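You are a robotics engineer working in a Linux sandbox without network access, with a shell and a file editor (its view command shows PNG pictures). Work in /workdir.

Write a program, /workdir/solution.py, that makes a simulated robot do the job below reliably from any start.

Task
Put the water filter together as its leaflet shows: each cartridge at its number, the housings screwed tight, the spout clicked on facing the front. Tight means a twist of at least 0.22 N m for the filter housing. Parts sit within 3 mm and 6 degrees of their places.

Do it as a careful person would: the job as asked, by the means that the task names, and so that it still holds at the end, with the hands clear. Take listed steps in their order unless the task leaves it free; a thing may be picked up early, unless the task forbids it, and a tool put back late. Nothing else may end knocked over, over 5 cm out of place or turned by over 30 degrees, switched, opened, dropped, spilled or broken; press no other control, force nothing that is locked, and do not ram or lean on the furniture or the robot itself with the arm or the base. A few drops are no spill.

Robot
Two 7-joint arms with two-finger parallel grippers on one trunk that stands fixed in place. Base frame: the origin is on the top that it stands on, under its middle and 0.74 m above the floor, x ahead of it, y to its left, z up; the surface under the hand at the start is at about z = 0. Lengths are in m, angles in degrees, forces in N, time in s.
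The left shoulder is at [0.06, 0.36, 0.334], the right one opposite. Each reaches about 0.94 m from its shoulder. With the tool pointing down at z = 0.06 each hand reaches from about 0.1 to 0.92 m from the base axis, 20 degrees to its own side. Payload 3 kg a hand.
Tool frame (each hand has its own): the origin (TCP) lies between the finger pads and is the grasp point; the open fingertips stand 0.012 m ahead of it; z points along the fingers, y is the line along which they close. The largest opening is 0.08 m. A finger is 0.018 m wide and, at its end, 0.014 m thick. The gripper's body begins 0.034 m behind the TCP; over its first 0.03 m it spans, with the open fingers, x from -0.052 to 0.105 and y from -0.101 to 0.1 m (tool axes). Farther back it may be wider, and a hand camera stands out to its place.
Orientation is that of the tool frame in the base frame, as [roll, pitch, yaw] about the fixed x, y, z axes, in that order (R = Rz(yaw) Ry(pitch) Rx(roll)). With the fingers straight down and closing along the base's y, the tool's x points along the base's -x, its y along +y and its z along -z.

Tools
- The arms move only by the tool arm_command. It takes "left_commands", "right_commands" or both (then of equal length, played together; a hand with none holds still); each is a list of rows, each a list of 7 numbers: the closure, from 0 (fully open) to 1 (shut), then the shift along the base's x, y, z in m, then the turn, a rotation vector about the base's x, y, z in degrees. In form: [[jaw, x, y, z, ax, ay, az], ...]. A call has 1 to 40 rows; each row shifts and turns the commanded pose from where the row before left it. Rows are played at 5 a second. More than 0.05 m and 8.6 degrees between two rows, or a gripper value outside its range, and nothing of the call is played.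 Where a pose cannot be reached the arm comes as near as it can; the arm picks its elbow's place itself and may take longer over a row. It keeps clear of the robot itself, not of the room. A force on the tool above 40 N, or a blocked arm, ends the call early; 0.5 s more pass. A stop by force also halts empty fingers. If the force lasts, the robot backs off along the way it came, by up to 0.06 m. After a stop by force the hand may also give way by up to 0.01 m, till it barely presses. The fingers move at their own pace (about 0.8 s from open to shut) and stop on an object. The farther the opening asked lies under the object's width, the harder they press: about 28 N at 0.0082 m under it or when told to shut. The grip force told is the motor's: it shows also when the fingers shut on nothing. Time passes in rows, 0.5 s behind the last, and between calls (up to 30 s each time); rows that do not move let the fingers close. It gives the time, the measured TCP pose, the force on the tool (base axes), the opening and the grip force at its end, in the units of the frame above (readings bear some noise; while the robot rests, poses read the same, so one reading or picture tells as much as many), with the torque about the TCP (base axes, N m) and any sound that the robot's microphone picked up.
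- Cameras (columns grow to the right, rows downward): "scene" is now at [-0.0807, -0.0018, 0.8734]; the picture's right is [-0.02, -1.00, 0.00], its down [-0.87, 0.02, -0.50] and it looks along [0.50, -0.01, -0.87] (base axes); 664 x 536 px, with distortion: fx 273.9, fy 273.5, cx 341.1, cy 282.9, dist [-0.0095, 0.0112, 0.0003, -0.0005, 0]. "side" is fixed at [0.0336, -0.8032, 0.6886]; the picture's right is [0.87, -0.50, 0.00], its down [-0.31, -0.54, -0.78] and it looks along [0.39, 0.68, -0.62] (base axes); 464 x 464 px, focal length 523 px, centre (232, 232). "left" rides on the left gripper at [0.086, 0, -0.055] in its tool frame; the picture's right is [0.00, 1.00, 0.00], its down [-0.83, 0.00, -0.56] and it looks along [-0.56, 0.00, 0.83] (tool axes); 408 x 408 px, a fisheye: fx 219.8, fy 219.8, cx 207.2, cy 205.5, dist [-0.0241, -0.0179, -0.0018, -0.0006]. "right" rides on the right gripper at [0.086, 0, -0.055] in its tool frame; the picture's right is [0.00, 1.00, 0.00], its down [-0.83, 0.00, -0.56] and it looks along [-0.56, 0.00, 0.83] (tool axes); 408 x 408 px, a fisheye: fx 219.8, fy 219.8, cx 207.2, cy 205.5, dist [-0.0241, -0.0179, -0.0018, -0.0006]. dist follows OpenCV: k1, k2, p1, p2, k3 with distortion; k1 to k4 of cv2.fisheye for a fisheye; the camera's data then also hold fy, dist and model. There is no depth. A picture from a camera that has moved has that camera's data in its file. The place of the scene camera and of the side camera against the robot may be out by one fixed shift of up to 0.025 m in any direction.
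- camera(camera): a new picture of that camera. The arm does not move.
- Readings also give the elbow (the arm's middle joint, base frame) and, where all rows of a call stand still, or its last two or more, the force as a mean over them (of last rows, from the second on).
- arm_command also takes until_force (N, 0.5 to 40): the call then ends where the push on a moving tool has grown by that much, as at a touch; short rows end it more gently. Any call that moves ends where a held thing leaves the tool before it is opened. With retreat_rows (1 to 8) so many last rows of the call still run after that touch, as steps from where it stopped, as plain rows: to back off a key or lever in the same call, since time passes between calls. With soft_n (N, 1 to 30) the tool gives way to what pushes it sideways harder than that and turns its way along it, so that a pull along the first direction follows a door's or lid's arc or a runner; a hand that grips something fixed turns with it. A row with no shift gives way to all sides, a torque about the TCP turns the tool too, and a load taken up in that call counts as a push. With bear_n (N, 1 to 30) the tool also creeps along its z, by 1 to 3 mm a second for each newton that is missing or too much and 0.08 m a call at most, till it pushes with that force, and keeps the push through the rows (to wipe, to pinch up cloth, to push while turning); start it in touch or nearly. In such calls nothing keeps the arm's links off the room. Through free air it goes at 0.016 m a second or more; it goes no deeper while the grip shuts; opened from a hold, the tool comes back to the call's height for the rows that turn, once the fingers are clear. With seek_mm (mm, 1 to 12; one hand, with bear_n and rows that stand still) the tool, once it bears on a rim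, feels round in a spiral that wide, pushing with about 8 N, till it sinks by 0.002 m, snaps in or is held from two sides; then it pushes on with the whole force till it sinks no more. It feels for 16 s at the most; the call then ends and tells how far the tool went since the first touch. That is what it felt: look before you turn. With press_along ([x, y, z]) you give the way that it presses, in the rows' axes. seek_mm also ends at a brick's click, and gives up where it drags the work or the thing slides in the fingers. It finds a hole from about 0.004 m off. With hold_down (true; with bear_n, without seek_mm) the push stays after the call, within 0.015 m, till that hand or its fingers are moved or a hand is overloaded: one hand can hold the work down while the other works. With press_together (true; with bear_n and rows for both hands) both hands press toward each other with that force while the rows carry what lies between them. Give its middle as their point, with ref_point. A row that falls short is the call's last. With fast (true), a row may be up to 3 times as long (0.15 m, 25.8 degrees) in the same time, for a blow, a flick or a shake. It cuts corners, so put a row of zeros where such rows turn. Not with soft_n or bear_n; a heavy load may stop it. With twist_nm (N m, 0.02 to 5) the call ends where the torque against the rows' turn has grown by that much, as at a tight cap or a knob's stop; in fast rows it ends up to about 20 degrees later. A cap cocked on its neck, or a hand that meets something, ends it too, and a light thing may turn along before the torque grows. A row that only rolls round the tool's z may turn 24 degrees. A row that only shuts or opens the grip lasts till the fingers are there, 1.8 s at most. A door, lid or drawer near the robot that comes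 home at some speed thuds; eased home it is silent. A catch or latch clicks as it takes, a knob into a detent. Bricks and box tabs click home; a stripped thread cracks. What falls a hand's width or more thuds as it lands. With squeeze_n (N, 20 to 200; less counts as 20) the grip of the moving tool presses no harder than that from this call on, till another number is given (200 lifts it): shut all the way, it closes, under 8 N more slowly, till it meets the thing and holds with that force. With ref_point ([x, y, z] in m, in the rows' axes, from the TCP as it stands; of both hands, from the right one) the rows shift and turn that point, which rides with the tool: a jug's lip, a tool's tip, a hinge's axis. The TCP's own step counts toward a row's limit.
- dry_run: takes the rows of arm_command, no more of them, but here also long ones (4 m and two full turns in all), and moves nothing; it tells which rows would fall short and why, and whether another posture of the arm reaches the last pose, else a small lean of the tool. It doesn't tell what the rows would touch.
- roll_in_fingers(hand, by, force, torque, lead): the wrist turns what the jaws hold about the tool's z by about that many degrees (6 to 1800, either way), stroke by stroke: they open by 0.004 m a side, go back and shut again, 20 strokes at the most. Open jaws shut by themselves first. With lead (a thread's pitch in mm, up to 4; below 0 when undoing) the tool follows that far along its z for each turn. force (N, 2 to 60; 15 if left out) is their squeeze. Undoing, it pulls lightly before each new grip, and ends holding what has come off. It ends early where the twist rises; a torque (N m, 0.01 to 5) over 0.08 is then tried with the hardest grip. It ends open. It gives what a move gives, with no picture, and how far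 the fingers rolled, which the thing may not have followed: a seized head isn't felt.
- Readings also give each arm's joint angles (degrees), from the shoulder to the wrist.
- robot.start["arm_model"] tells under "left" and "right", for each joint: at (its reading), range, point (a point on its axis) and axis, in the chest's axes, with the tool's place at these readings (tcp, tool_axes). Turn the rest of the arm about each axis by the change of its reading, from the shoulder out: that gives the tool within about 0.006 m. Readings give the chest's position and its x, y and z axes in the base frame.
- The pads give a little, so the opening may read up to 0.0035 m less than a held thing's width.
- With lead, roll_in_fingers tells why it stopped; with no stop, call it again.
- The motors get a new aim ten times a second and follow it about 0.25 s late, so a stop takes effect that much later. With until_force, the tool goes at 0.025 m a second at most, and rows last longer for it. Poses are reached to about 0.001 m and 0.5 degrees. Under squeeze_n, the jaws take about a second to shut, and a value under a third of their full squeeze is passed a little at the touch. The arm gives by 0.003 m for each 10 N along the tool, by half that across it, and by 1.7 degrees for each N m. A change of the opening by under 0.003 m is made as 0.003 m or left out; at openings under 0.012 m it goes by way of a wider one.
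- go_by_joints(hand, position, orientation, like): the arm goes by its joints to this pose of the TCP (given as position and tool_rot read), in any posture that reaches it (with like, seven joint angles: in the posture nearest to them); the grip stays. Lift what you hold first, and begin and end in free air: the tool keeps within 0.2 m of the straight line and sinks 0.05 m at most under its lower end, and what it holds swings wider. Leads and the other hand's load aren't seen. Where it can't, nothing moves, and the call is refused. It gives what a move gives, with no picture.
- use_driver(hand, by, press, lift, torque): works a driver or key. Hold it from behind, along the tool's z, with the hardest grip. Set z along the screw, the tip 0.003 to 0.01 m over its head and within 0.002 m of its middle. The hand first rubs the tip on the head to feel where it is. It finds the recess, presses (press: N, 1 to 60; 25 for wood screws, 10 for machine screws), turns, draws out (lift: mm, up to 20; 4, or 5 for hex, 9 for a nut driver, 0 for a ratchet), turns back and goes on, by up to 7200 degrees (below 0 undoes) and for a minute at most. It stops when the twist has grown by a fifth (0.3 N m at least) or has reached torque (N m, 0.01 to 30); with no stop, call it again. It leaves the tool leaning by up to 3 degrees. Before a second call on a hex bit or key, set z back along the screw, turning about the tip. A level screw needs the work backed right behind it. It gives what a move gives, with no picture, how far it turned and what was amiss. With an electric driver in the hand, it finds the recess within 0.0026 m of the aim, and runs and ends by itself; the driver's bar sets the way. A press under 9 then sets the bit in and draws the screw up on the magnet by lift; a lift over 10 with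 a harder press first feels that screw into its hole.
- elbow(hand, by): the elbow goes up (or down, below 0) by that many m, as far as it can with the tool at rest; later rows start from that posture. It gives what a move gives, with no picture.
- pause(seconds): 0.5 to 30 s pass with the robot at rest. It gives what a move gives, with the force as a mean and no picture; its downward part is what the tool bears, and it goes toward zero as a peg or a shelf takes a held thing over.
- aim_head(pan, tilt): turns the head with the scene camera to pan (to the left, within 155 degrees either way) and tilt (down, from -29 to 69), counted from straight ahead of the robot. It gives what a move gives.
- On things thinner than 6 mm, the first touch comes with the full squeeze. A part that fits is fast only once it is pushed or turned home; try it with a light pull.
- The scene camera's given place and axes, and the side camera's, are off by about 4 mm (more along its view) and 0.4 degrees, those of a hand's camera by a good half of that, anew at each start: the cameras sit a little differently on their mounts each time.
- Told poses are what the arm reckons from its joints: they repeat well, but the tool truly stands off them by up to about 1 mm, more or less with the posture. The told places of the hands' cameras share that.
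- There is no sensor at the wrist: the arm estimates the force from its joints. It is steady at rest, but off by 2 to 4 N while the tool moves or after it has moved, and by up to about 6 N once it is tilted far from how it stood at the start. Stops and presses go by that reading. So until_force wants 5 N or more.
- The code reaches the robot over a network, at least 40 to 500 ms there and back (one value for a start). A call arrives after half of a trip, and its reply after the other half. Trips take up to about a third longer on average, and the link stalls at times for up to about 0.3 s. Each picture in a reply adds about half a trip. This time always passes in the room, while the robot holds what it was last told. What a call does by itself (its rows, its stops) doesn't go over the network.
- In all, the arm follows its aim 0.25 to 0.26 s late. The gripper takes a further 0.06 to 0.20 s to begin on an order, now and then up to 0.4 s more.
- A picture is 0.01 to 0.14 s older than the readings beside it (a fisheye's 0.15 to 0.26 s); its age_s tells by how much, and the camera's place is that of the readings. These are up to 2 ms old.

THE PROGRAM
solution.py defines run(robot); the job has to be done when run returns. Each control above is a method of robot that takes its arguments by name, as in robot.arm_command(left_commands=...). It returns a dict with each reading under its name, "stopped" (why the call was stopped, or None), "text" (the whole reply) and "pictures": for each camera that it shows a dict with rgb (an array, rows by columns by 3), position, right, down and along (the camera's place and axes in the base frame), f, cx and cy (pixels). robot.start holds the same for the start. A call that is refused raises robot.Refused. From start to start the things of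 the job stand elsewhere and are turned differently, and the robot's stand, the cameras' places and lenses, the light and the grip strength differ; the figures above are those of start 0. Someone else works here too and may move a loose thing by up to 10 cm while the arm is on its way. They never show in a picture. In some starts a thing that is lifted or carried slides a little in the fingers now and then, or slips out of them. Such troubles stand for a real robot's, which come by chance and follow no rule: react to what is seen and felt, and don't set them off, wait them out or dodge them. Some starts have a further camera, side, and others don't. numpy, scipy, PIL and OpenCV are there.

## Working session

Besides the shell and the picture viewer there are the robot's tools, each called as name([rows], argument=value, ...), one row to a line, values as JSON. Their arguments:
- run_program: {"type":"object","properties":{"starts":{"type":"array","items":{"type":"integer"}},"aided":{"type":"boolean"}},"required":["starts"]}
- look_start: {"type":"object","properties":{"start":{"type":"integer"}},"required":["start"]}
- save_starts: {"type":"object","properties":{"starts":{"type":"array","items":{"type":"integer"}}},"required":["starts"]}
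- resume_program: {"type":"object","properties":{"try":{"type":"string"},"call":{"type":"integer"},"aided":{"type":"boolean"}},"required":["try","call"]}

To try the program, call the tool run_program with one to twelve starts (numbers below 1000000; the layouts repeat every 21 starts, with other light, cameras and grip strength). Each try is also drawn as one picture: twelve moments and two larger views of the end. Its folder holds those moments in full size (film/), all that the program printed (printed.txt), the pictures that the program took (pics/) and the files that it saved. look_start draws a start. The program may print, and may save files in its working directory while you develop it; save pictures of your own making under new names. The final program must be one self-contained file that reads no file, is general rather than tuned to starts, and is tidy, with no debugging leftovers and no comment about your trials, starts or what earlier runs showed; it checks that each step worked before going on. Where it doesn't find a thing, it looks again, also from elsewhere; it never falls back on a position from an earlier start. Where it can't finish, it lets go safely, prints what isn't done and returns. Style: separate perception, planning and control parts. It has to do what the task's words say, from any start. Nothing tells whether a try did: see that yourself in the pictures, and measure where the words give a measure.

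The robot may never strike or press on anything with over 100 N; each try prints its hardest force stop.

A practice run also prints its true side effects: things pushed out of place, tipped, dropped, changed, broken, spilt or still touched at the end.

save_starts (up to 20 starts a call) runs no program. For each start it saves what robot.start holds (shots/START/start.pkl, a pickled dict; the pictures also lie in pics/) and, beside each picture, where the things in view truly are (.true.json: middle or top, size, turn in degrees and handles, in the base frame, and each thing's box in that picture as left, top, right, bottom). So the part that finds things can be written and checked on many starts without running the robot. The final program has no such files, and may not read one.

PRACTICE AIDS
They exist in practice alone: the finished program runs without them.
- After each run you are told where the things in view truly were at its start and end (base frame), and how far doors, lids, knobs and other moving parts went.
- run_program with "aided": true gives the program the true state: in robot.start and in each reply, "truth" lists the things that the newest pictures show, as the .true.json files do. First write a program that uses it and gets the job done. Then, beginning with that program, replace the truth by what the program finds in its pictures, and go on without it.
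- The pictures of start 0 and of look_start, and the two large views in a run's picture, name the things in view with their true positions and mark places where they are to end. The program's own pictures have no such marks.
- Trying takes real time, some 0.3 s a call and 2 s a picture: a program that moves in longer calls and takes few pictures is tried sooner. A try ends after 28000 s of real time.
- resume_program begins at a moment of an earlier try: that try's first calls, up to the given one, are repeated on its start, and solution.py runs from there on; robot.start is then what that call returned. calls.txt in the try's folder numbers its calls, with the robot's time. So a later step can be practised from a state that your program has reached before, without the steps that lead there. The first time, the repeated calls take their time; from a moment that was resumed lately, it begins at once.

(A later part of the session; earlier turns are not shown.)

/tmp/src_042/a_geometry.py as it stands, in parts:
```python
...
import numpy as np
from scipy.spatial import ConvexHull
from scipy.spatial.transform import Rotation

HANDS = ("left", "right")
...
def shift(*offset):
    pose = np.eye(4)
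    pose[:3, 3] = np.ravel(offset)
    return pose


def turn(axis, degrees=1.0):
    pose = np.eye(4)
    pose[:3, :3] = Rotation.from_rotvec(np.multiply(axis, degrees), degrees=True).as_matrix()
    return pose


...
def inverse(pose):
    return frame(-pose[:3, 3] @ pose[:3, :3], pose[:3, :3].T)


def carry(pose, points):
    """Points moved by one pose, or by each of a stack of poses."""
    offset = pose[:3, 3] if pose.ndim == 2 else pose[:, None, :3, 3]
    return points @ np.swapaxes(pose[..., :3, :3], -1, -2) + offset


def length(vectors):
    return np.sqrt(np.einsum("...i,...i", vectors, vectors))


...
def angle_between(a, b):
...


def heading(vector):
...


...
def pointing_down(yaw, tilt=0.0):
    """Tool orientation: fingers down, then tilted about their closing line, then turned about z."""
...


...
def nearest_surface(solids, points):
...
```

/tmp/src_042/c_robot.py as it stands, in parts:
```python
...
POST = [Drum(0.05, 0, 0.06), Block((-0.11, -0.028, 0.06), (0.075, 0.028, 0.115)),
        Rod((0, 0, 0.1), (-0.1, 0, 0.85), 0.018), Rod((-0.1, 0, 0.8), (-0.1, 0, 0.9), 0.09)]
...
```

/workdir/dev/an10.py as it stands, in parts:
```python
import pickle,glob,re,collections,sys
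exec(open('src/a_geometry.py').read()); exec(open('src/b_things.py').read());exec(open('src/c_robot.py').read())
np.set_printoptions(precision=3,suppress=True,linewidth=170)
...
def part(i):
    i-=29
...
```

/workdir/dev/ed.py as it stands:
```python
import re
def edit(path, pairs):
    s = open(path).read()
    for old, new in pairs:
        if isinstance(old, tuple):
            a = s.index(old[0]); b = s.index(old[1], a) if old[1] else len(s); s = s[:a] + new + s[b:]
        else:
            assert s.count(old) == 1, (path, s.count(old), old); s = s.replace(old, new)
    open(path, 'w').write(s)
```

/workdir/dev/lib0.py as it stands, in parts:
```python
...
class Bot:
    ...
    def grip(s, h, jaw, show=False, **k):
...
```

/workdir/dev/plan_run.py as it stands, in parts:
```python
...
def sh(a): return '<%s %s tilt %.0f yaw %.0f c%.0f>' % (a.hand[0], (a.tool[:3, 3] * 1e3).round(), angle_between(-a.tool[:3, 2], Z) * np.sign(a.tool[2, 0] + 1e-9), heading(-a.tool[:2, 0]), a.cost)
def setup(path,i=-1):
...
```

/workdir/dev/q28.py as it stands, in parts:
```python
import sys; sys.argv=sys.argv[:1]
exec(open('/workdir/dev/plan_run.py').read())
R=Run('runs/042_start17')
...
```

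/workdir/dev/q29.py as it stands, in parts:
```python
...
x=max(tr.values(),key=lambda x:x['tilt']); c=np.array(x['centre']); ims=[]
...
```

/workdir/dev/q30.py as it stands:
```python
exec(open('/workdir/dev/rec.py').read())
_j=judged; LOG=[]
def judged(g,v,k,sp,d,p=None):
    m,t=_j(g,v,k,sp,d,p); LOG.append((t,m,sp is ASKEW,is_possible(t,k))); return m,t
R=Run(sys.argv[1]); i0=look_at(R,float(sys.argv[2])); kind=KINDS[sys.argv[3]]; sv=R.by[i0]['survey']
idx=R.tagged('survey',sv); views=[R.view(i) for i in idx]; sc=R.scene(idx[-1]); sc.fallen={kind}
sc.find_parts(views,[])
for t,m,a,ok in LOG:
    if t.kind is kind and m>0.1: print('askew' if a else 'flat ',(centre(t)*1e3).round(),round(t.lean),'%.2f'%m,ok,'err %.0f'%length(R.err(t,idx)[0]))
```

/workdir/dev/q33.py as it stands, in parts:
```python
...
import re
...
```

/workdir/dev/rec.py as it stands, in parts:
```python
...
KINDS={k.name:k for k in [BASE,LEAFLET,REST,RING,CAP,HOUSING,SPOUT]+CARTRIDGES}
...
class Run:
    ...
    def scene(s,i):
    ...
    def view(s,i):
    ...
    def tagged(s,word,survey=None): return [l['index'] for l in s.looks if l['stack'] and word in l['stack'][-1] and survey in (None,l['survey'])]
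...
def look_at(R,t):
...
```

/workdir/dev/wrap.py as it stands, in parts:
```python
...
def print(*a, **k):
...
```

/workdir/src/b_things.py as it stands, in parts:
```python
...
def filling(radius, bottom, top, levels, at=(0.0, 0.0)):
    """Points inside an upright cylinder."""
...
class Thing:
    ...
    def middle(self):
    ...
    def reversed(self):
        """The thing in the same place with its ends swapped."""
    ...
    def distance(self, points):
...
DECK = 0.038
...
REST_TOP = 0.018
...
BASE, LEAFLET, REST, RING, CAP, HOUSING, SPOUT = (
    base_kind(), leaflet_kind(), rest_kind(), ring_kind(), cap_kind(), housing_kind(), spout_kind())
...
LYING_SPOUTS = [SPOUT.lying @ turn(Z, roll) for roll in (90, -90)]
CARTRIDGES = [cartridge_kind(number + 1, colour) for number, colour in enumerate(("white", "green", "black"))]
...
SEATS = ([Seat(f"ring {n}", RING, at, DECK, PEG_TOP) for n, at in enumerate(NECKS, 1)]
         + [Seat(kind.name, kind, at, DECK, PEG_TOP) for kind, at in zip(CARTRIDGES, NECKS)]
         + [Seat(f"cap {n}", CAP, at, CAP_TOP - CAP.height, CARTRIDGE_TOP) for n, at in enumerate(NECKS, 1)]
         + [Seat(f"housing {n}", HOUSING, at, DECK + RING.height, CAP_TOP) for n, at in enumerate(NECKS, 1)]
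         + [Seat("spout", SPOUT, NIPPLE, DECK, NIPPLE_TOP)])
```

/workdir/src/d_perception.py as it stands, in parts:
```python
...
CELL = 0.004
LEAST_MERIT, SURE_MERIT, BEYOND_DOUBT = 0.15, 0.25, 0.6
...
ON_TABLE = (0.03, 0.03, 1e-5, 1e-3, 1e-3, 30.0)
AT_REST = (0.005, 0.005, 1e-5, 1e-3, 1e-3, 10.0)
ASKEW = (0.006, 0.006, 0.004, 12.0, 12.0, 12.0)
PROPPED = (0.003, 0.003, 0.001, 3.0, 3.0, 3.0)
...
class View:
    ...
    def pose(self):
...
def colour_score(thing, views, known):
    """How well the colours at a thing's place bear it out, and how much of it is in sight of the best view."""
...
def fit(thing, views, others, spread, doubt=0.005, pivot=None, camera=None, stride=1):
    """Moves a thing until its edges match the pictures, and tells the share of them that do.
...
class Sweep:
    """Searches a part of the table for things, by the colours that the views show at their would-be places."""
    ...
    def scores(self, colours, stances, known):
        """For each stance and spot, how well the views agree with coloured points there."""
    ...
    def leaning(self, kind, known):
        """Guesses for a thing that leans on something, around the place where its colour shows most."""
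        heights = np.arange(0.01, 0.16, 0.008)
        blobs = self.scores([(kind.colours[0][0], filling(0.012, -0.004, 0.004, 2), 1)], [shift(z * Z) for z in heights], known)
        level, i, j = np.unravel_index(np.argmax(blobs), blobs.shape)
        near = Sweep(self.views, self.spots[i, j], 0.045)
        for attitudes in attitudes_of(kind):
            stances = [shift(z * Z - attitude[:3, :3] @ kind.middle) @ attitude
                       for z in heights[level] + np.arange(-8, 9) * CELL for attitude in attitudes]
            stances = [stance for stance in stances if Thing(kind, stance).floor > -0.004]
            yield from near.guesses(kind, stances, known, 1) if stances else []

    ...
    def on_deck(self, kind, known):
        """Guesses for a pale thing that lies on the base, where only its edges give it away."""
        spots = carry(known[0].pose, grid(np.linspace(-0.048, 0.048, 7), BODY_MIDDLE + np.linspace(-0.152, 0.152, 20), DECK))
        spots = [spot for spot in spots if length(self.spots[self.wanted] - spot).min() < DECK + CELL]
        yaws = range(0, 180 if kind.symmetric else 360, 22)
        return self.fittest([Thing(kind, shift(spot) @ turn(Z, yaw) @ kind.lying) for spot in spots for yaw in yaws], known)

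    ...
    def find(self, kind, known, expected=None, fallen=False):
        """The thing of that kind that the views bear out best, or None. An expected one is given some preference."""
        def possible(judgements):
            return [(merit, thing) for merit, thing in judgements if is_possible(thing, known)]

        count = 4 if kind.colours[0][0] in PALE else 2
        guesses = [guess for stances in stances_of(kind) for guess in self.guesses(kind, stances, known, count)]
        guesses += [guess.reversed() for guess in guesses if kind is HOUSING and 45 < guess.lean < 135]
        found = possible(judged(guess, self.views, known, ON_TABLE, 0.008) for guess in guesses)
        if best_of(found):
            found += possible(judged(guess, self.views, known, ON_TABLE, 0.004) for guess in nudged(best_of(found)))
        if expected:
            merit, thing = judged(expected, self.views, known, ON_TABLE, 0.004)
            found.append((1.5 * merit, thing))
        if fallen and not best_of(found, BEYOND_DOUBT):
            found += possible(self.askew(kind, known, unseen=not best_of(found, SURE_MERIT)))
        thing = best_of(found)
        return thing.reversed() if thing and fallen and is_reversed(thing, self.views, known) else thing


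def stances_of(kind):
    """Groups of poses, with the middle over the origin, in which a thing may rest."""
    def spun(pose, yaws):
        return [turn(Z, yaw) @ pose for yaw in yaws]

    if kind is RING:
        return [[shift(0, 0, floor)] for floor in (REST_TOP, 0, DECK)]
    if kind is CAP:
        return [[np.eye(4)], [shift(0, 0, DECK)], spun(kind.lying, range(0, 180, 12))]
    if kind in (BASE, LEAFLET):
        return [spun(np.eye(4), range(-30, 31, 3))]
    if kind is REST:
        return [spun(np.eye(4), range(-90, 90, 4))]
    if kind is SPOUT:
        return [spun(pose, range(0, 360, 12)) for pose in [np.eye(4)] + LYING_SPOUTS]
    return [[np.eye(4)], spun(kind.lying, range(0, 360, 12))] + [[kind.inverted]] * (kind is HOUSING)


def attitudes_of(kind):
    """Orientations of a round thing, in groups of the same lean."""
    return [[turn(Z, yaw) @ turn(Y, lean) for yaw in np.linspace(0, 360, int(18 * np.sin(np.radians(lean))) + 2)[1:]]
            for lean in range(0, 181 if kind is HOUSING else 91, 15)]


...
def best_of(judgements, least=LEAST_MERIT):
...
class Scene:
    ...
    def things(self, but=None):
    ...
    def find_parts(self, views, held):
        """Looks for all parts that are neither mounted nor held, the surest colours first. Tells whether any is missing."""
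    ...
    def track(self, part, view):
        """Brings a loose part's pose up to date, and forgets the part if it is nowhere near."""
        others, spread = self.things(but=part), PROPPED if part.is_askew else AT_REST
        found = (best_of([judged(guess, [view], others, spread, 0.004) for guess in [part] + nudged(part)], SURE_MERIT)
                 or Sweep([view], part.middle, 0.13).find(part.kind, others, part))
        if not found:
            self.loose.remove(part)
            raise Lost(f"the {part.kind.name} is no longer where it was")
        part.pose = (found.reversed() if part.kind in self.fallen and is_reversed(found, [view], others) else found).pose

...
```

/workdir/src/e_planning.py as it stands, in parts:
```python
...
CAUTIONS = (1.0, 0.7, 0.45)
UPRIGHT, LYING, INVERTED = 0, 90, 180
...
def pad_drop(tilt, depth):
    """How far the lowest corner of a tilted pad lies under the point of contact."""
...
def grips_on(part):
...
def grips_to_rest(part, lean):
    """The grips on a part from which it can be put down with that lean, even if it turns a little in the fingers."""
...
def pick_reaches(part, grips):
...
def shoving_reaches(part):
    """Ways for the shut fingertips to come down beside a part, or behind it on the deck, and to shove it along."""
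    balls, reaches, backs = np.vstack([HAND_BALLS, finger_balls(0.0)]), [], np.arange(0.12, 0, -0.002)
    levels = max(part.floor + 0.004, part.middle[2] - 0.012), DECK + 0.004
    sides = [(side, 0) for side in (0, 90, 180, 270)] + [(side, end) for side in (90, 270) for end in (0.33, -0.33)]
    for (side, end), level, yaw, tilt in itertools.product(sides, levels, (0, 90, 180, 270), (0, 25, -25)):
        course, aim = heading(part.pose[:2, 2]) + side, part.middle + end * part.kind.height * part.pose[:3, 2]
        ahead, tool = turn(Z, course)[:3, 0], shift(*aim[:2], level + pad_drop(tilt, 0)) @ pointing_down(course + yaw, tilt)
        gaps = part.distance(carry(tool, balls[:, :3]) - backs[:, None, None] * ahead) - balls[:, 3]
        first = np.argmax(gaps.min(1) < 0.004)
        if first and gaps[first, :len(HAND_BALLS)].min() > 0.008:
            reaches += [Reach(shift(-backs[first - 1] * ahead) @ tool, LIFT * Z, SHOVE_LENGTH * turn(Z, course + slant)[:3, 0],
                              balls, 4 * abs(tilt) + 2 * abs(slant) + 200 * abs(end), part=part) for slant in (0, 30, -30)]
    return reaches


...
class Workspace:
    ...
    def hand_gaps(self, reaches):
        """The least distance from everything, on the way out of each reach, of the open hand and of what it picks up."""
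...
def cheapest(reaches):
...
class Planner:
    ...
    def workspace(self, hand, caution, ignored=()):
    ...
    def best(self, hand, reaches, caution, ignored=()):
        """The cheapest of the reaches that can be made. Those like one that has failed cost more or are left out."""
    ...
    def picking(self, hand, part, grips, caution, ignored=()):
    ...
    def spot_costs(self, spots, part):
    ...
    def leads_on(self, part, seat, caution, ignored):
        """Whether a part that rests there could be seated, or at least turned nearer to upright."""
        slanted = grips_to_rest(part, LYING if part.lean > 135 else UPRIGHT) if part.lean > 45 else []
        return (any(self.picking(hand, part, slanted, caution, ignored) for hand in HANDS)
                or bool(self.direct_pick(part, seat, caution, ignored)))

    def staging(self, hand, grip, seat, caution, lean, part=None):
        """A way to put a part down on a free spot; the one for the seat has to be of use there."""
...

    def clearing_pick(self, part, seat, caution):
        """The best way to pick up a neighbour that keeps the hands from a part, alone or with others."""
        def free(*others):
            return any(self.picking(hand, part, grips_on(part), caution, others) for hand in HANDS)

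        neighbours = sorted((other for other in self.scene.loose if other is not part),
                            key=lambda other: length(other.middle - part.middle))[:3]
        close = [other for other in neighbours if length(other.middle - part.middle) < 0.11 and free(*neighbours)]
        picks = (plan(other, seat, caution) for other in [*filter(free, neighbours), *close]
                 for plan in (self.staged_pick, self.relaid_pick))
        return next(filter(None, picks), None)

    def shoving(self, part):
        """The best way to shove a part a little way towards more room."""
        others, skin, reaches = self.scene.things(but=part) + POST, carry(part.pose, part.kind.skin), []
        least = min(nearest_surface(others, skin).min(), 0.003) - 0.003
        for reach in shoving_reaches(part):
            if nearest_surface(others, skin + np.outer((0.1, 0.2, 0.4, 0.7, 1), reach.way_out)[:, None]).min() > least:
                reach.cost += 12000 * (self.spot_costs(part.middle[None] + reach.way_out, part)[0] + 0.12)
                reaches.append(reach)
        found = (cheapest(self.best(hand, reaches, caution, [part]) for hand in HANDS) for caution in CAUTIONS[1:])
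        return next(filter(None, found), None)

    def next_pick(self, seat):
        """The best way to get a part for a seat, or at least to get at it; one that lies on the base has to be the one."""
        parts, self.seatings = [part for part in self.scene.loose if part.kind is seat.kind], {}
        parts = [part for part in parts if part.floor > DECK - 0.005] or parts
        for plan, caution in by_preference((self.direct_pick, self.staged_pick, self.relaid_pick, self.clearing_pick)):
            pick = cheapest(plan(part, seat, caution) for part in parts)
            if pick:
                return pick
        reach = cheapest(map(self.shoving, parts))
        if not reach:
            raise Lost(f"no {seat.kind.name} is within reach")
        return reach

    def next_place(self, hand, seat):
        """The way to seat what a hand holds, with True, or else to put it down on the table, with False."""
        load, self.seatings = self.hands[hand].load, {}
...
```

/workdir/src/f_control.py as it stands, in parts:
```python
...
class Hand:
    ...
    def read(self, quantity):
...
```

```bash
cd /workdir; export OPENBLAS_NUM_THREADS=1; timeout 280 python3 dev/q29.py runs/042_start18 883 'cartridge 1' & cat > /tmp/q.py <<'E'
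exec(open('/workdir/dev/rec.py').read())
R=Run('runs/042_start17'); now=0; last=None
for n,k,rep in R.record:
    if isinstance(rep,dict):
        now=rep.get('time_s',now)
        if 3950<now<4330 and rep.get('truth'):
            h=sorted((tuple(np.round(x['centre'],2)),x['tilt']) for x in rep['truth'] if 'housing' in x['name'])
            if h!=last and h: print(int(now),[(list(map(float,a)),b) for a,b in h]); last=h
E
python3 /tmp/q.py | head -14; wait; grep -a DROP runs/042_start17/log.txt | tail -4; grep -ai "housing" runs/042_start17/printed.txt | tail -5 | cut -c1-300
```

```text
3973 [([0.26, -0.21, 0.03], 90), ([0.34, -0.22, 0.05], 0), ([0.47, -0.24, 0.03], 90)]
3988 [([0.26, -0.21, 0.03], 90), ([0.36, -0.22, 0.11], 0), ([0.47, -0.24, 0.03], 90)]
3990 [([0.26, -0.21, 0.03], 90), ([0.39, -0.38, 0.03], 90), ([0.53, -0.21, 0.03], 90)]
3992 [([-0.06, -0.72, -0.7], 102), ([0.26, -0.21, 0.03], 90), ([0.53, -0.2, 0.03], 90)]
3994 [([-0.06, -0.77, -0.71], 90), ([0.26, -0.21, 0.03], 90), ([0.5, -0.22, 0.03], 90)]
4078 [([-0.06, -0.77, -0.71], 90), ([0.26, -0.21, 0.03], 90), ([0.56, -0.31, 0.18], 90)]
4081 [([-0.06, -0.77, -0.71], 90), ([0.26, -0.21, 0.03], 90), ([0.59, -0.16, 0.37], 72)]
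4085 [([-0.06, -0.77, -0.71], 90), ([0.26, -0.21, 0.03], 90), ([0.27, 0.11, 0.22], 0)]
4087 [([-0.06, -0.77, -0.71], 90), ([0.26, -0.21, 0.03], 90), ([0.27, 0.11, 0.21], 2)]
4090 [([-0.06, -0.77, -0.71], 90), ([0.26, -0.21, 0.03], 90), ([0.27, 0.11, 0.2], 2)]
4093 [([-0.06, -0.77, -0.71], 90), ([0.26, -0.21, 0.03], 90), ([0.27, 0.11, 0.2], 1)]
4094 [([-0.06, -0.77, -0.71], 90), ([0.26, -0.21, 0.03], 90), ([0.27, 0.11, 0.2], 2)]
4100 [([-0.06, -0.77, -0.71], 90), ([0.26, -0.21, 0.03], 90), ([0.27, 0.11, 0.19], 2)]
4104 [([-0.06, -0.77, -0.71], 90), ([0.26, -0.21, 0.03], 90), ([0.27, 0.11, 0.11], 2)]
56s [404, 406, 408, 412, 415, 417, 420]
true [0.414, 0.231, 0.066] 0 -145.0
3867.0    DROP lift cap at [ 171.7 -169.1   58.9]
3996.5    DROP lift housing at [ 358.7 -216.6  113.7]
4282.5    DROP travel housing at [ 308.3 -260.1  168.9]
5020.0    DROP lift spout at [412.5 -41.2  59.5]
```

View /workdir/v/a.png

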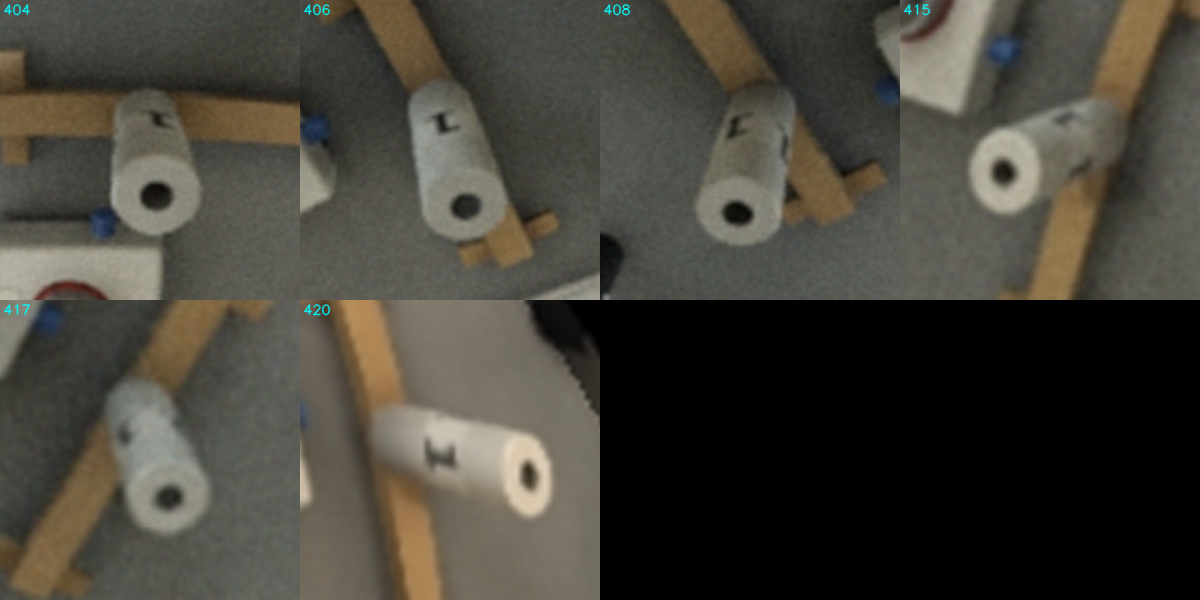

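```bash
cd /workdir; export OPENBLAS_NUM_THREADS=1; sed -i 's/m>0.1:/m>0.05:/' dev/q30.py; timeout 570 python3 dev/q30.py runs/042_start18 883 'cartridge 1' | awk '{print $(NF-3),$0}' | sort -rn | cut -d' ' -f2- | uniq | head -12; cat > /tmp/q.py <<'E'
exec(open('/workdir/dev/rec.py').read())
R=Run('runs/042_start18'); i0=look_at(R,883); idx=R.tagged('survey',R.by[i0]['survey']); views=[R.view(i) for i in idx]; sc=R.scene(idx[-1]); known=sc.things()
g=Thing(CARTRIDGES[0],shift(0.414,0.231,0.018))
for sp in (ON_TABLE,ASKEW):
    t,s=fit(g,views,known,sp,0.004); print(t.middle,t.lean,s,colour_score(t,views,known),[round(fit(t,[v],known,sp,0.002)[1],2) for v in views])
E
python3 /tmp/q.py
```

```text
askew [371. -68.  47.] 71 0.25 False err 303
askew [ 360. -136.   70.] 91 0.17 True err 371
askew [ 360. -136.   70.] 89 0.16 True err 371
askew [ 360. -136.   70.] 89 0.15 True err 371
flat  [422. 254.  48.] 0 0.13 True err 31
askew [367. -12.  53.] 91 0.13 True err 248
askew [338. -22.  48.] 86 0.13 False err 265
flat  [391. 195.  17.] 90 0.10 True err 65
askew [413. 201.  76.] 42 0.10 False err 32
askew [ 401. -106.   54.] 85 0.08 True err 337
askew [ 360. -153.   60.] 90 0.08 True err 388
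askew [ 333. -105.   56.] 88 0.08 True err 346
[0.413 0.231 0.065] 0.00011459665254114654 0.747504748513936 (np.float32(0.90406924), np.float64(0.7909923791885376)) [np.float64(0.81), np.float64(0.83), np.float64(0.79), 0.0, np.float64(0.81), np.float64(0.86), np.float64(0.88)]
[0.413 0.231 0.065] 0.12383063144265492 0.7555868665280979 (np.float32(0.8865827), np.float64(0.7832496166229248)) [np.float64(0.84), np.float64(0.86), np.float64(0.84), 0.0, np.float64(0.81), np.float64(0.86), np.float64(0.88)]
```

```bash
cd /workdir; cat > /tmp/e4.py <<'E'
exec(open('/workdir/dev/ed.py').read())
edit('src/a_geometry.py', [("from scipy.spatial import ConvexHull\n", "from scipy.ndimage import gaussian_filter\nfrom scipy.spatial import ConvexHull\n")])
edit('src/d_perception.py', [
(('''        heights = np.arange(0.01, 0.16, 0.008)''', '''            stances = [stance for stance in stances if'''), '''        (colour, points, _), heights = kind.colours[0], np.arange(0.01, 0.16, 0.008)
        blobs = self.scores([(colour, filling(0.012, -0.004, 0.004, 2), 1)], [shift(z * Z) for z in heights], known)
        level, i, j = np.unravel_index(np.argmax(gaussian_filter(blobs ** 2, (1.5, 3, 3))), blobs.shape)
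        near = Sweep(self.views, self.spots[i, j], 0.045)
        for attitudes in attitudes_of(kind):
            stances = [shift(z * Z - attitude[:3, :3] @ points.mean(0)) @ attitude
                       for z in heights[level] + np.arange(-8, 9) * CELL for attitude in attitudes]
'''),
("for stances in stances_of(kind) for guess", "for stances in stances_of(kind, fallen) for guess"),
("        if fallen and not best_of(found, BEYOND_DOUBT):", "        if fallen and len(self.views) > 2 and not best_of(found, BEYOND_DOUBT):"),
(('def stances_of(kind):', 'def attitudes_of('), '''def stances_of(kind, fallen):
    """Groups of poses, with the middle over the origin, in which a thing may rest; a fallen one has more of them."""
    def spun(pose, yaws):
        return [turn(Z, yaw) @ pose for yaw in yaws]

    if kind in (BASE, LEAFLET):
        return [spun(np.eye(4), range(-30, 31, 3))]
    if kind is REST:
        return [spun(np.eye(4), range(-90, 90, 4))]
    if kind is SPOUT:
        return [spun(pose, range(0, 360, 12)) for pose in [np.eye(4)] + LYING_SPOUTS]
    floors = (0, REST_TOP, DECK) if fallen or kind is RING else (0,)
    ends = [np.eye(4)] + [kind.inverted] * (kind is HOUSING and fallen)
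    standing = [[shift(0, 0, floor) @ end] for floor in floors for end in ends]
    return standing if kind is RING or kind is CAP and not fallen else standing + [spun(kind.lying, range(0, 360, 12))]


'''),
('''        others, spread = self.things(but=part), PROPPED if part.is_askew else AT_REST
''', '''        others, spread, fallen = self.things(but=part), PROPPED if part.is_askew else AT_REST, part.kind in self.fallen
'''),
("or Sweep([view], part.middle, 0.13).find(part.kind, others, part))\n        if not found:", "or Sweep([view], part.middle, 0.13).find(part.kind, others, part, fallen))\n        if not found:"),
("found.reversed() if part.kind in self.fallen and is_reversed", "found.reversed() if fallen and is_reversed"),
('''        spots = [spot for spot in spots if length(self.spots[self.wanted] - spot).min() < DECK + CELL]
''', ''),
])
E
python3 /tmp/e4.py; export OPENBLAS_NUM_THREADS=1; grep -n "stances_of" dev/*.py | cut -c1-80; (timeout 570 python3 dev/q33.py runs/042_start18 > /tmp/o1 2>&1 &  timeout 570 python3 dev/q33.py runs/042_start19 > /tmp/o2 2>&1; wait);  cat /tmp/o1 /tmp/o2 | sed 's/start//' | awk '{printf "%s; ", $0} END {print ""}'
```

```text
dev/q32.py:4:gs=[g for st in stances_of(SPOUT) for g in sw.guesses(SPOUT,st,know
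18 88 ring 21s  ; 18 234 ring 23s   ring l65/66 e1; 18 881 cartridge 1 20s  ; 18 1002 cartridge 2 15s  ; 18 1133 cartridge 3 18s  ; 18 1357 cap 16s  ; 18 1499 housing 18s  ; 18 1712 housing 24s  ; 18 2170 spout 58s   spout l96/95 e2; 19 96 ring 22s   ring l19/20 e2; 19 248 ring 22s   !!ring l0/8 e4; 19 386 ring 19s  ; 19 538 cartridge 1 21s  ; 19 680 cartridge 2 21s  ; 19 1299 cartridge 3 18s  ; 19 1478 cap 19s  ; 19 2155 housing 24s  ; 19 2576 housing 13s  ; 19 2809 spout 63s   spout l97/95 e3; 
```

```bash
cd /workdir; export OPENBLAS_NUM_THREADS=1; cat > dev/q34.py <<'E'
import sys; A=sys.argv[1:]; sys.argv=sys.argv[:1]
exec(open('/workdir/dev/plan_run.py').read())
for a in A:
    run,t,name=a.split(':'); run='runs/'+run; R=Run(run); i0=look_at(R,float(t)); idx=R.tagged('survey',R.by[i0]['survey']); del R
    R,sc,H,P=setup(run,idx[-1]); kind=KINDS[name.replace('_',' ')]; sc.fallen={kind}; sc.find_parts([R.view(i) for i in idx],[])
    mine=[p for p in sc.loose if p.kind is kind]; part=max(mine,key=lambda p:p.lean); sc.loose=[p for p in sc.loose if p.kind is not kind or p is part]
    seat=[s for s in SEATS if s not in sc.filled and s.kind is kind][0]
    print(a,'in base',carry(inverse(sc.base.pose),part.middle)*1e3,'lean %.0f head %.0f'%(part.lean,heading(part.pose[:2,2])))
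    for k in range(4):
        t0=time.time()
        try: r=P.next_pick(seat)
        except Setback as e: print('  ',e); break
        if not r.grip: print('   shove',sh(r),'from part',(r.tool[:3,3]-part.middle)*1e3,'way',r.way_out*1e3,'%.0fs'%(time.time()-t0)); break
        h=H[r.hand]; h.joints=r.joints; sc.loose.remove(r.part); h.load=Thing(r.part.kind,inverse(r.grip.tool))
        try: p,seated=P.next_place(r.hand,seat)
        except Setback as e: print('  ',sh(r),e); break
        print('  ',r.part.kind.name,sh(r),'->',sh(p),'seated' if seated else 'lean %.0f'%Thing(kind,p.target).lean,'%.0fs'%(time.time()-t0)); h.load=None; h.joints=P.parking[r.hand]
        if seated: break
        sc.loose.append(Thing(r.part.kind,p.target)); part=sc.loose[-1]; P.failed.append(p)
    del R
E
(timeout 570 python3 dev/q34.py 042_start14:782:cartridge_2 042_start14:1870:cap 042_start14:2235:cap 042_start18:237:ring 042_start18:2173:spout > /tmp/o1 2>&1 & timeout 570 python3 dev/q34.py 042_start17:3016:cartridge_3 042_start17:279:ring 042_start19:1481:cap 042_start19:2812:spout 042_start15:2168:spout 042_start17:4285:housing > /tmp/o2 2>&1; wait); cat /tmp/o1 /tmp/o2
```

```text
042_start14:782:cartridge_2 in base [188.567  39.916  16.799] lean 90 head -90
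   no cartridge 2 is within reach
042_start14:1870:cap in base [ 141.741 -171.897    6.996] lean 180 head 112
   spout <r [497. -23.  52.] tilt 0 yaw -29 c230> -> <r [180.  80.  52.] tilt 0 yaw 75 c87> lean 0 1s
   housing <r [ 533. -164.   91.] tilt -0 yaw 60 c63> -> <r [200. -80.  91.] tilt 0 yaw 75 c165> lean 0 1s
   housing <r [ 453. -194.   91.] tilt 0 yaw 60 c66> -> <r [ 520. -240.   91.] tilt 0 yaw 60 c47> lean 0 1s
   housing <r [ 520. -240.   91.] tilt 0 yaw 0 c66> -> <r [ 520. -240.   91.] tilt 0 yaw -0 c49> lean 0 1s
042_start14:2235:cap in base [50.283 50.084 44.996] lean 180 head 48
   cap <l [423. 124.  55.] tilt -38 yaw -165 c416> -> <l [369. 445.  24.] tilt 52 yaw 30 c150> lean 90 10s
   cap <l [353. 435.  26.] tilt 26 yaw -154 c715> -> <l [372. -12. 141.] tilt -66 yaw -114 c385> seated 5s
042_start18:237:ring in base [ 54.029 129.159  25.079] lean 65 head 32
   shove <l [406. 178.  54.] tilt 0 yaw -58 c1340> from part [-17.033  27.09   28.921] way [ 53.055 -28.02    0.   ] 5s
042_start18:2173:spout in base [  69.29  -174.98    12.772] lean 96 head 81
   shove <r [ 385. -145.   57.] tilt 25 yaw -9 c1270> from part [-49.441   7.457  43.904] way [59.329 -8.948  0.   ] 1s
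042_start17:3016:cartridge_3 in base [ 91.75  170.781  16.793] lean 90 head 150
   shove <l [416. 161.  17.] tilt 0 yaw -30 c1804> from part [ 53.558 -31.233   0.   ] way [-59.999   0.261   0.   ] 5s
042_start17:279:ring in base [ 21.707 146.508  25.228] lean 67 head 90
   shove <r [260. 168.  54.] tilt 0 yaw 180 c1665> from part [-32.      0.104  28.769] way [52.058 29.832  0.   ] 5s
042_start19:1481:cap in base [ 71.676 -99.176  19.699] lean 90 head 1
   cap <r [400. -27.  26.] tilt -24 yaw -179 c459> -> <r [323.  67. 141.] tilt 66 yaw -60 c225> seated 5s
042_start19:2812:spout in base [ -13.746 -146.411   49.837] lean 97 head 61
   shove <l [ 336. -111.   54.] tilt -25 yaw 61 c1991> from part [ 26.789 -38.375   4.415] way [-52.527  28.999   0.   ] 1s
042_start15:2168:spout in base [ 280.562 -241.454   12.8  ] lean 94 head -77
   spout <r [ 549. -235.   19.] tilt -28 yaw 103 c266> -> <r [ 462. -167.   37.] tilt 66 yaw -75 c209> lean 0 3s
   spout <r [ 457. -158.   44.] tilt 40 yaw 150 c429> -> <r [ 270. -142.   82.] tilt 40 yaw -46 c236> seated 1s
042_start17:4285:housing in base [  58.932 -290.302   25.991] lean 90 head 161
   housing <r [ 325. -267.   29.] tilt 18 yaw -19 c143> -> <r [ 436. -221.   29.] tilt 18 yaw 15 c60> lean 90 9s
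   housing <l [ 406. -229.   29.] tilt -24 yaw 15 c276> -> <l [ 439. -217.   87.] tilt 66 yaw 105 c299> lean 0 13s
   housing <r [ 440. -220.   91.] tilt 0 yaw 60 c151> -> <r [270.  21. 134.] tilt 0 yaw 105 c66> seated 2s
```

```bash
cd /workdir; export OPENBLAS_NUM_THREADS=1; cat > /tmp/q.py <<'E'
import sys; sys.argv=sys.argv[:1]
exec(open('/workdir/dev/plan_run.py').read())
run='runs/042_start14'; R=Run(run); i0=look_at(R,782); idx=R.tagged('survey',R.by[i0]['survey']); i=[l['index'] for l in R.looks if l['index']>idx[-1]][0]; del R
R,sc,H,P=setup(run,i); part=[p for p in sc.loose if p.kind is CARTRIDGES[1]][0]
print([(t.kind.name,(t.middle*1e3).round()) for t in sc.things() if length((t.middle-part.middle)[:2])<0.25], sc.fixtures[0].pose[:3,3],heading(sc.fixtures[0].pose[:2,0]))
others, skin = sc.things(but=part) + POST, carry(part.pose, part.kind.skin)
least = min(nearest_surface(others, skin).min(), 0.003) - 0.003; print(least)
rs=shoving_reaches(part); ok=[r for r in rs if nearest_surface(others, skin + np.outer((0.1, 0.2, 0.4, 0.7, 1), r.way_out)[:, None]).min() > least]
print(len(rs),len(ok),{tuple((r.way_out*1e3).round()) for r in ok})
ws=P.workspace('left',0.45,[part]); g=ws.hand_gaps(ok)
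for r,x in sorted(zip(ok,g),key=lambda a:-a[1])[:6]: r.hand='l'; print(sh(r),(r.way_out*1e3).round(),round(x*1e3,1))
E
python3 /tmp/q.py
```

```text
[('base', array([369.,  72.,  30.])), ('leaflet', array([574., 202., 133.])), ('rest', array([446., 276.,   9.])), ('cap', array([ 621., -111.,    7.])), ('cartridge 2', array([558., 112.,  16.])), ('spout', array([497., -22.,  31.])), ('ring', array([369., 162.,  41.])), ('ring', array([369.,  72.,  41.])), ('ring', array([369., -18.,  41.])), ('cartridge 1', array([369., 162.,  86.]))] [0.574 0.202 0.   ] -0.1324738708409382
-0.0006092344456832969
252 136 {(np.float64(-60.0), np.float64(-1.0), np.float64(0.0)), (np.float64(1.0), np.float64(-60.0), np.float64(0.0)), (np.float64(-53.0), np.float64(29.0), np.float64(0.0)), (np.float64(-29.0), np.float64(-53.0), np.float64(0.0)), (np.float64(-31.0), np.float64(51.0), np.float64(0.0)), (np.float64(-1.0), np.float64(60.0), np.float64(0.0)), (np.float64(-51.0), np.float64(-31.0), np.float64(0.0))}
<l [556. 192.  19.] tilt -25 yaw 1 c100> [  1. -60.   0.] 0.7
<l [556. 194.  16.] tilt 0 yaw 1 c60> [-29. -53.   0.] -2.5
<l [556. 194.  16.] tilt 0 yaw 1 c0> [  1. -60.   0.] -3.6
<l [560.  32.  16.] tilt 0 yaw 1 c0> [-1. 60.  0.] -5.6
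<l [560.  32.  16.] tilt 0 yaw 1 c60> [-31.  51.   0.] -5.6
<l [556. 192.  19.] tilt 25 yaw -179 c160> [-29. -53.   0.] -6.5
```

```bash
cd /workdir; cat > /tmp/e5.py <<'E'
exec(open('/workdir/dev/ed.py').read())
edit('src/e_planning.py', [
(('    sides = [(side, 0) for side', '        gaps = part.distance(carry(tool, balls'), '''    choices = itertools.product((0, 90, 180, 270), (0, 0.33, -0.33), levels, (0, 90, 180, 270), (0, 12, -12, 25, -25))
    for side, off_middle, level, yaw, tilt in choices:
        course = heading(part.pose[:2, 2]) + side
        ahead, across = turn(Z, course)[:3, :2].T
        aim = part.middle + across * off_middle * (part.kind.height if side % 180 else part.kind.radius)
        tool = shift(*aim[:2], level + pad_drop(tilt, 0)) @ pointing_down(course + yaw, tilt)
'''),
("200 * abs(end), part=part) for slant in (0, 30, -30)]", "200 * abs(off_middle), part=part) for slant in (0, 30, -30)]"),
(('    def clearing_pick(self', '    def next_pick('), '''    def clearing_pick(self, part, seat, caution):
        """The best way to pick up a neighbour that keeps the hands from a part, alone or with others."""
        def free(*others):
            return (self.leads_on(part, seat, caution, others)
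                    or any(self.picking(hand, part, grips_to_rest(part, LYING), caution, others) for hand in HANDS) and part.lean > 45)

        neighbours = sorted((other for other in self.scene.loose if other is not part),
                            key=lambda other: length(other.middle - part.middle))[:3]
        if free() or not free(*neighbours):
            return None
        picks = (plan(other, seat, caution) for other in [*filter(free, neighbours), *neighbours]
                 for plan in (self.staged_pick, self.relaid_pick))
        return next(filter(None, picks), None)

    def shove_cost(self, part, way):
        """The less, the more room the hands would have once a part is shoved that way; None if something is in its path."""
        others, skin = self.scene.things(but=part) + POST, carry(part.pose, part.kind.skin)
        path = skin + np.outer((0.1, 0.2, 0.4, 0.7, 1), way)[:, None]
        if nearest_surface(others, path).min() < min(nearest_surface(others, skin).min(), 0.003) - 0.003:
            return None
        moved = Thing(part.kind, shift(way) @ part.pose)
        picks = pick_reaches(moved, grips_on(moved))
        gap = self.workspace(HANDS[0], 1.0, [part]).hand_gaps(picks).max() if picks else 0.0
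        return 8000 * (self.spot_costs(moved.middle[None], part)[0] + 0.12) + 40000 * max(0.008 - gap, 0)

    def shoving(self, part):
        """The best way to shove a part a little way towards more room."""
        costs, reaches = {}, []
        for reach in shoving_reaches(part):
            way = tuple(reach.way_out.round(4))
            costs[way] = costs[way] if way in costs else self.shove_cost(part, reach.way_out)
            if costs[way] is not None:
                reach.cost += costs[way]
                reaches.append(reach)
        found = (cheapest(self.best(hand, reaches, caution, [part]) for hand in HANDS) for caution in CAUTIONS[1:])
        return next(filter(None, found), None)

'''),
("self.picking(hand, part, slanted, caution, ignored) for hand in HANDS)\n", "self.picking(hand, part, slanted, caution, ignored) for hand in HANDS)\n"),
])
E
python3 /tmp/e5.py;  export OPENBLAS_NUM_THREADS=1; (timeout 570 python3 dev/q34.py 042_start14:782:cartridge_2 042_start14:1870:cap 042_start18:237:ring > /tmp/o1 2>&1 & timeout 570 python3 dev/q34.py 042_start17:3016:cartridge_3 042_start17:279:ring  042_start19:2812:spout  > /tmp/o2 2>&1; wait); cat /tmp/o1 /tmp/o2
```

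```text
042_start14:782:cartridge_2 in base [188.567  39.916  16.799] lean 90 head -90
   shove <l [558. 192.  18.] tilt -12 yaw -0 c2277> from part [ 0.481 79.999  1.609] way [ -0.361 -59.999   0.   ] 6s
042_start14:1870:cap in base [ 141.741 -171.897    6.996] lean 180 head 112
   no cap is within reach
042_start18:237:ring in base [ 54.029 129.159  25.079] lean 65 head 32
   shove <l [406. 178.  54.] tilt 0 yaw -58 c979> from part [-17.033  27.09   28.921] way [ 53.055 -28.02    0.   ] 4s
042_start17:3016:cartridge_3 in base [ 91.75  170.781  16.793] lean 90 head 150
   shove <l [416. 161.  17.] tilt 0 yaw -30 c1961> from part [ 53.558 -31.233   0.   ] way [-59.999   0.261   0.   ] 7s
042_start17:279:ring in base [ 21.707 146.508  25.228] lean 67 head 90
   shove <r [260. 168.  54.] tilt 0 yaw 180 c1206> from part [-32.      0.104  28.769] way [52.058 29.832  0.   ] 4s
042_start19:2812:spout in base [ -13.746 -146.411   49.837] lean 97 head 61
   shove <l [ 336. -111.   54.] tilt -25 yaw 61 c1488> from part [ 26.72  -38.5     4.415] way [-52.527  28.999   0.   ] 2s
```

```bash
cd /workdir; export OPENBLAS_NUM_THREADS=1; grep -c "shove_cost" src/e_planning.py; cat > /tmp/q.py <<'E'
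import sys; sys.argv=sys.argv[:1]
exec(open('/workdir/dev/plan_run.py').read())
run='runs/042_start14'; R=Run(run); i0=look_at(R,1870); idx=R.tagged('survey',R.by[i0]['survey']); del R
R,sc,H,P=setup(run,idx[-1]); sc.fallen={CAP}; sc.find_parts([R.view(i) for i in idx],[])
print([(t.kind.name,(t.middle*1e3).round().tolist(),round(t.lean)) for t in [sc.base]+sc.fixtures+sc.loose])
seat=SEATS[7]
for part in [p for p in sc.loose if p.kind is CAP]:
    gs=grips_to_rest(part,LYING); print(part.middle,len(gs),[round(angle_between(-g.tool[:3,2],-Z)) for g in gs])
    rs=pick_reaches(part,gs); g=P.workspace('right',1.0,[part]).hand_gaps(rs); print(len(rs),np.sort(g)[::-1][:8]*1e3)
    for c in CAUTIONS:
        for h in HANDS:
            p=P.picking(h,part,gs,c); print(c,h,p and sh(p), p and P.staging(h,p.grip,seat,c,LYING,part))
    print(len(shoving_reaches(part)))
E
timeout 500 python3 /tmp/q.py
```

```text
2
[('base', [369.0, 72.0, 30.0], 0), ('leaflet', [573.0, 203.0, 133.0], 0), ('rest', [446.0, 274.0, 9.0], 0), ('housing', [453.0, -194.0, 52.0], 0), ('housing', [533.0, -164.0, 52.0], 0), ('housing', [336.0, -238.0, 26.0], 90), ('cap', [511.0, -99.0, 7.0], 180), ('cap', [335.0, -144.0, 7.0], 180), ('spout', [497.0, -23.0, 31.0], 0)]
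[ 0.511 -0.099  0.007] 2 [38, 48]Traceback (most recent call last):
  File "/tmp/q.py", line 9, in <module>
    rs=pick_reaches(part,gs); g=P.workspace('right',1.0,[part]).hand_gaps(rs); print(len(rs),np.sort(g)[::-1][:8]*1e3)
                                ~~~~~~~~~~~~~~~~~~~~~~~~~~~~~~~~~~~~~~~~~^^^^
  File "/workdir/src/e_planning.py", line 284, in hand_gaps
    part = reaches[0].part
           ~~~~~~~^^^
IndexError: list index out of range
```

```bash
cd /workdir; wc -l src/*.py; ls; ls dev runs
```

```text
   167 src/a_geometry.py
   247 src/b_things.py
   125 src/c_robot.py
   571 src/d_perception.py
   551 src/e_planning.py
   406 src/f_control.py
   267 src/g_job.py
  2334 total
__pycache__
build.sh
dev
last.sh
pics
runs
shots
solution.py
src
start0
truth_all.txt
util_truth.py
v
dev:
an10.py
an10b.py
an_screw.py
an_tight.py
an_wind.py
brief.sh
calls.sh
drop.py
drops.py
e1.py
e10.py
e11.py
e12.py
e13.py
e14.py
e15.py
e2.py
e3.py
e4.py
e5.py
e6.py
e7.py
e8.py
e9.py
ed.py
eval_hand.py
eval_survey.py
events.sh
kin.py
lib0.py
moves.py
offline.py
only_survey.py
p1.py
p2.py
plan_run.py
plan_test.py
q1.py
q2.py
q20.py
q21.py
q22.py
q23.py
q24.py
q25.py
q26.py
q27.py
q28.py
q29.py
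q3.py
q30.py
q31.py
q32.py
q33.py
q34.py
q4.py
q5.py
q6.py
q7.py
q8.py
rec.py
replay.py
sub.py
t1.py
truthlib.py
vis.py
wrap.py
x1.py
x2.py
x3.py

runs:
003_start2
004_start0
005_start0
006_start0
007_start0
008_start0
009_start0
010_start0
011_start0
012_start0
013_start11
013_start3
014_start0
014_start11
014_start14
014_start9
015_start10
015_start14
015_start18
015_start6
016_start0
017_start0
018_start0
018_start21
019_start0
019_start42
020_start22
020_start23
020_start24
020_start27
021_start0
022_start1
022_start11
022_start12
022_start13
022_start15
022_start2
022_start3
022_start4
022_start5
022_start7
022_start9
023_start0
023_start1
023_start5
024_start0
024_start1
024_start5
026_start1
026_start2
026_start3
026_start4
026_start5
026_start6
027_start5
028_start5
029_start5
030_start5
031_start1
032_start1
033_start5
034_start5
035_start5
036_start5
037_start0
037_start10
037_start2
037_start5
037_start7
037_start8
038_start5
039_start10
040_start10
041_start1
041_start11
041_start12
041_start13
041_start3
041_start4
041_start6
041_start9
042_start14
042_start15
042_start16
042_start17
042_start18
042_start19
```

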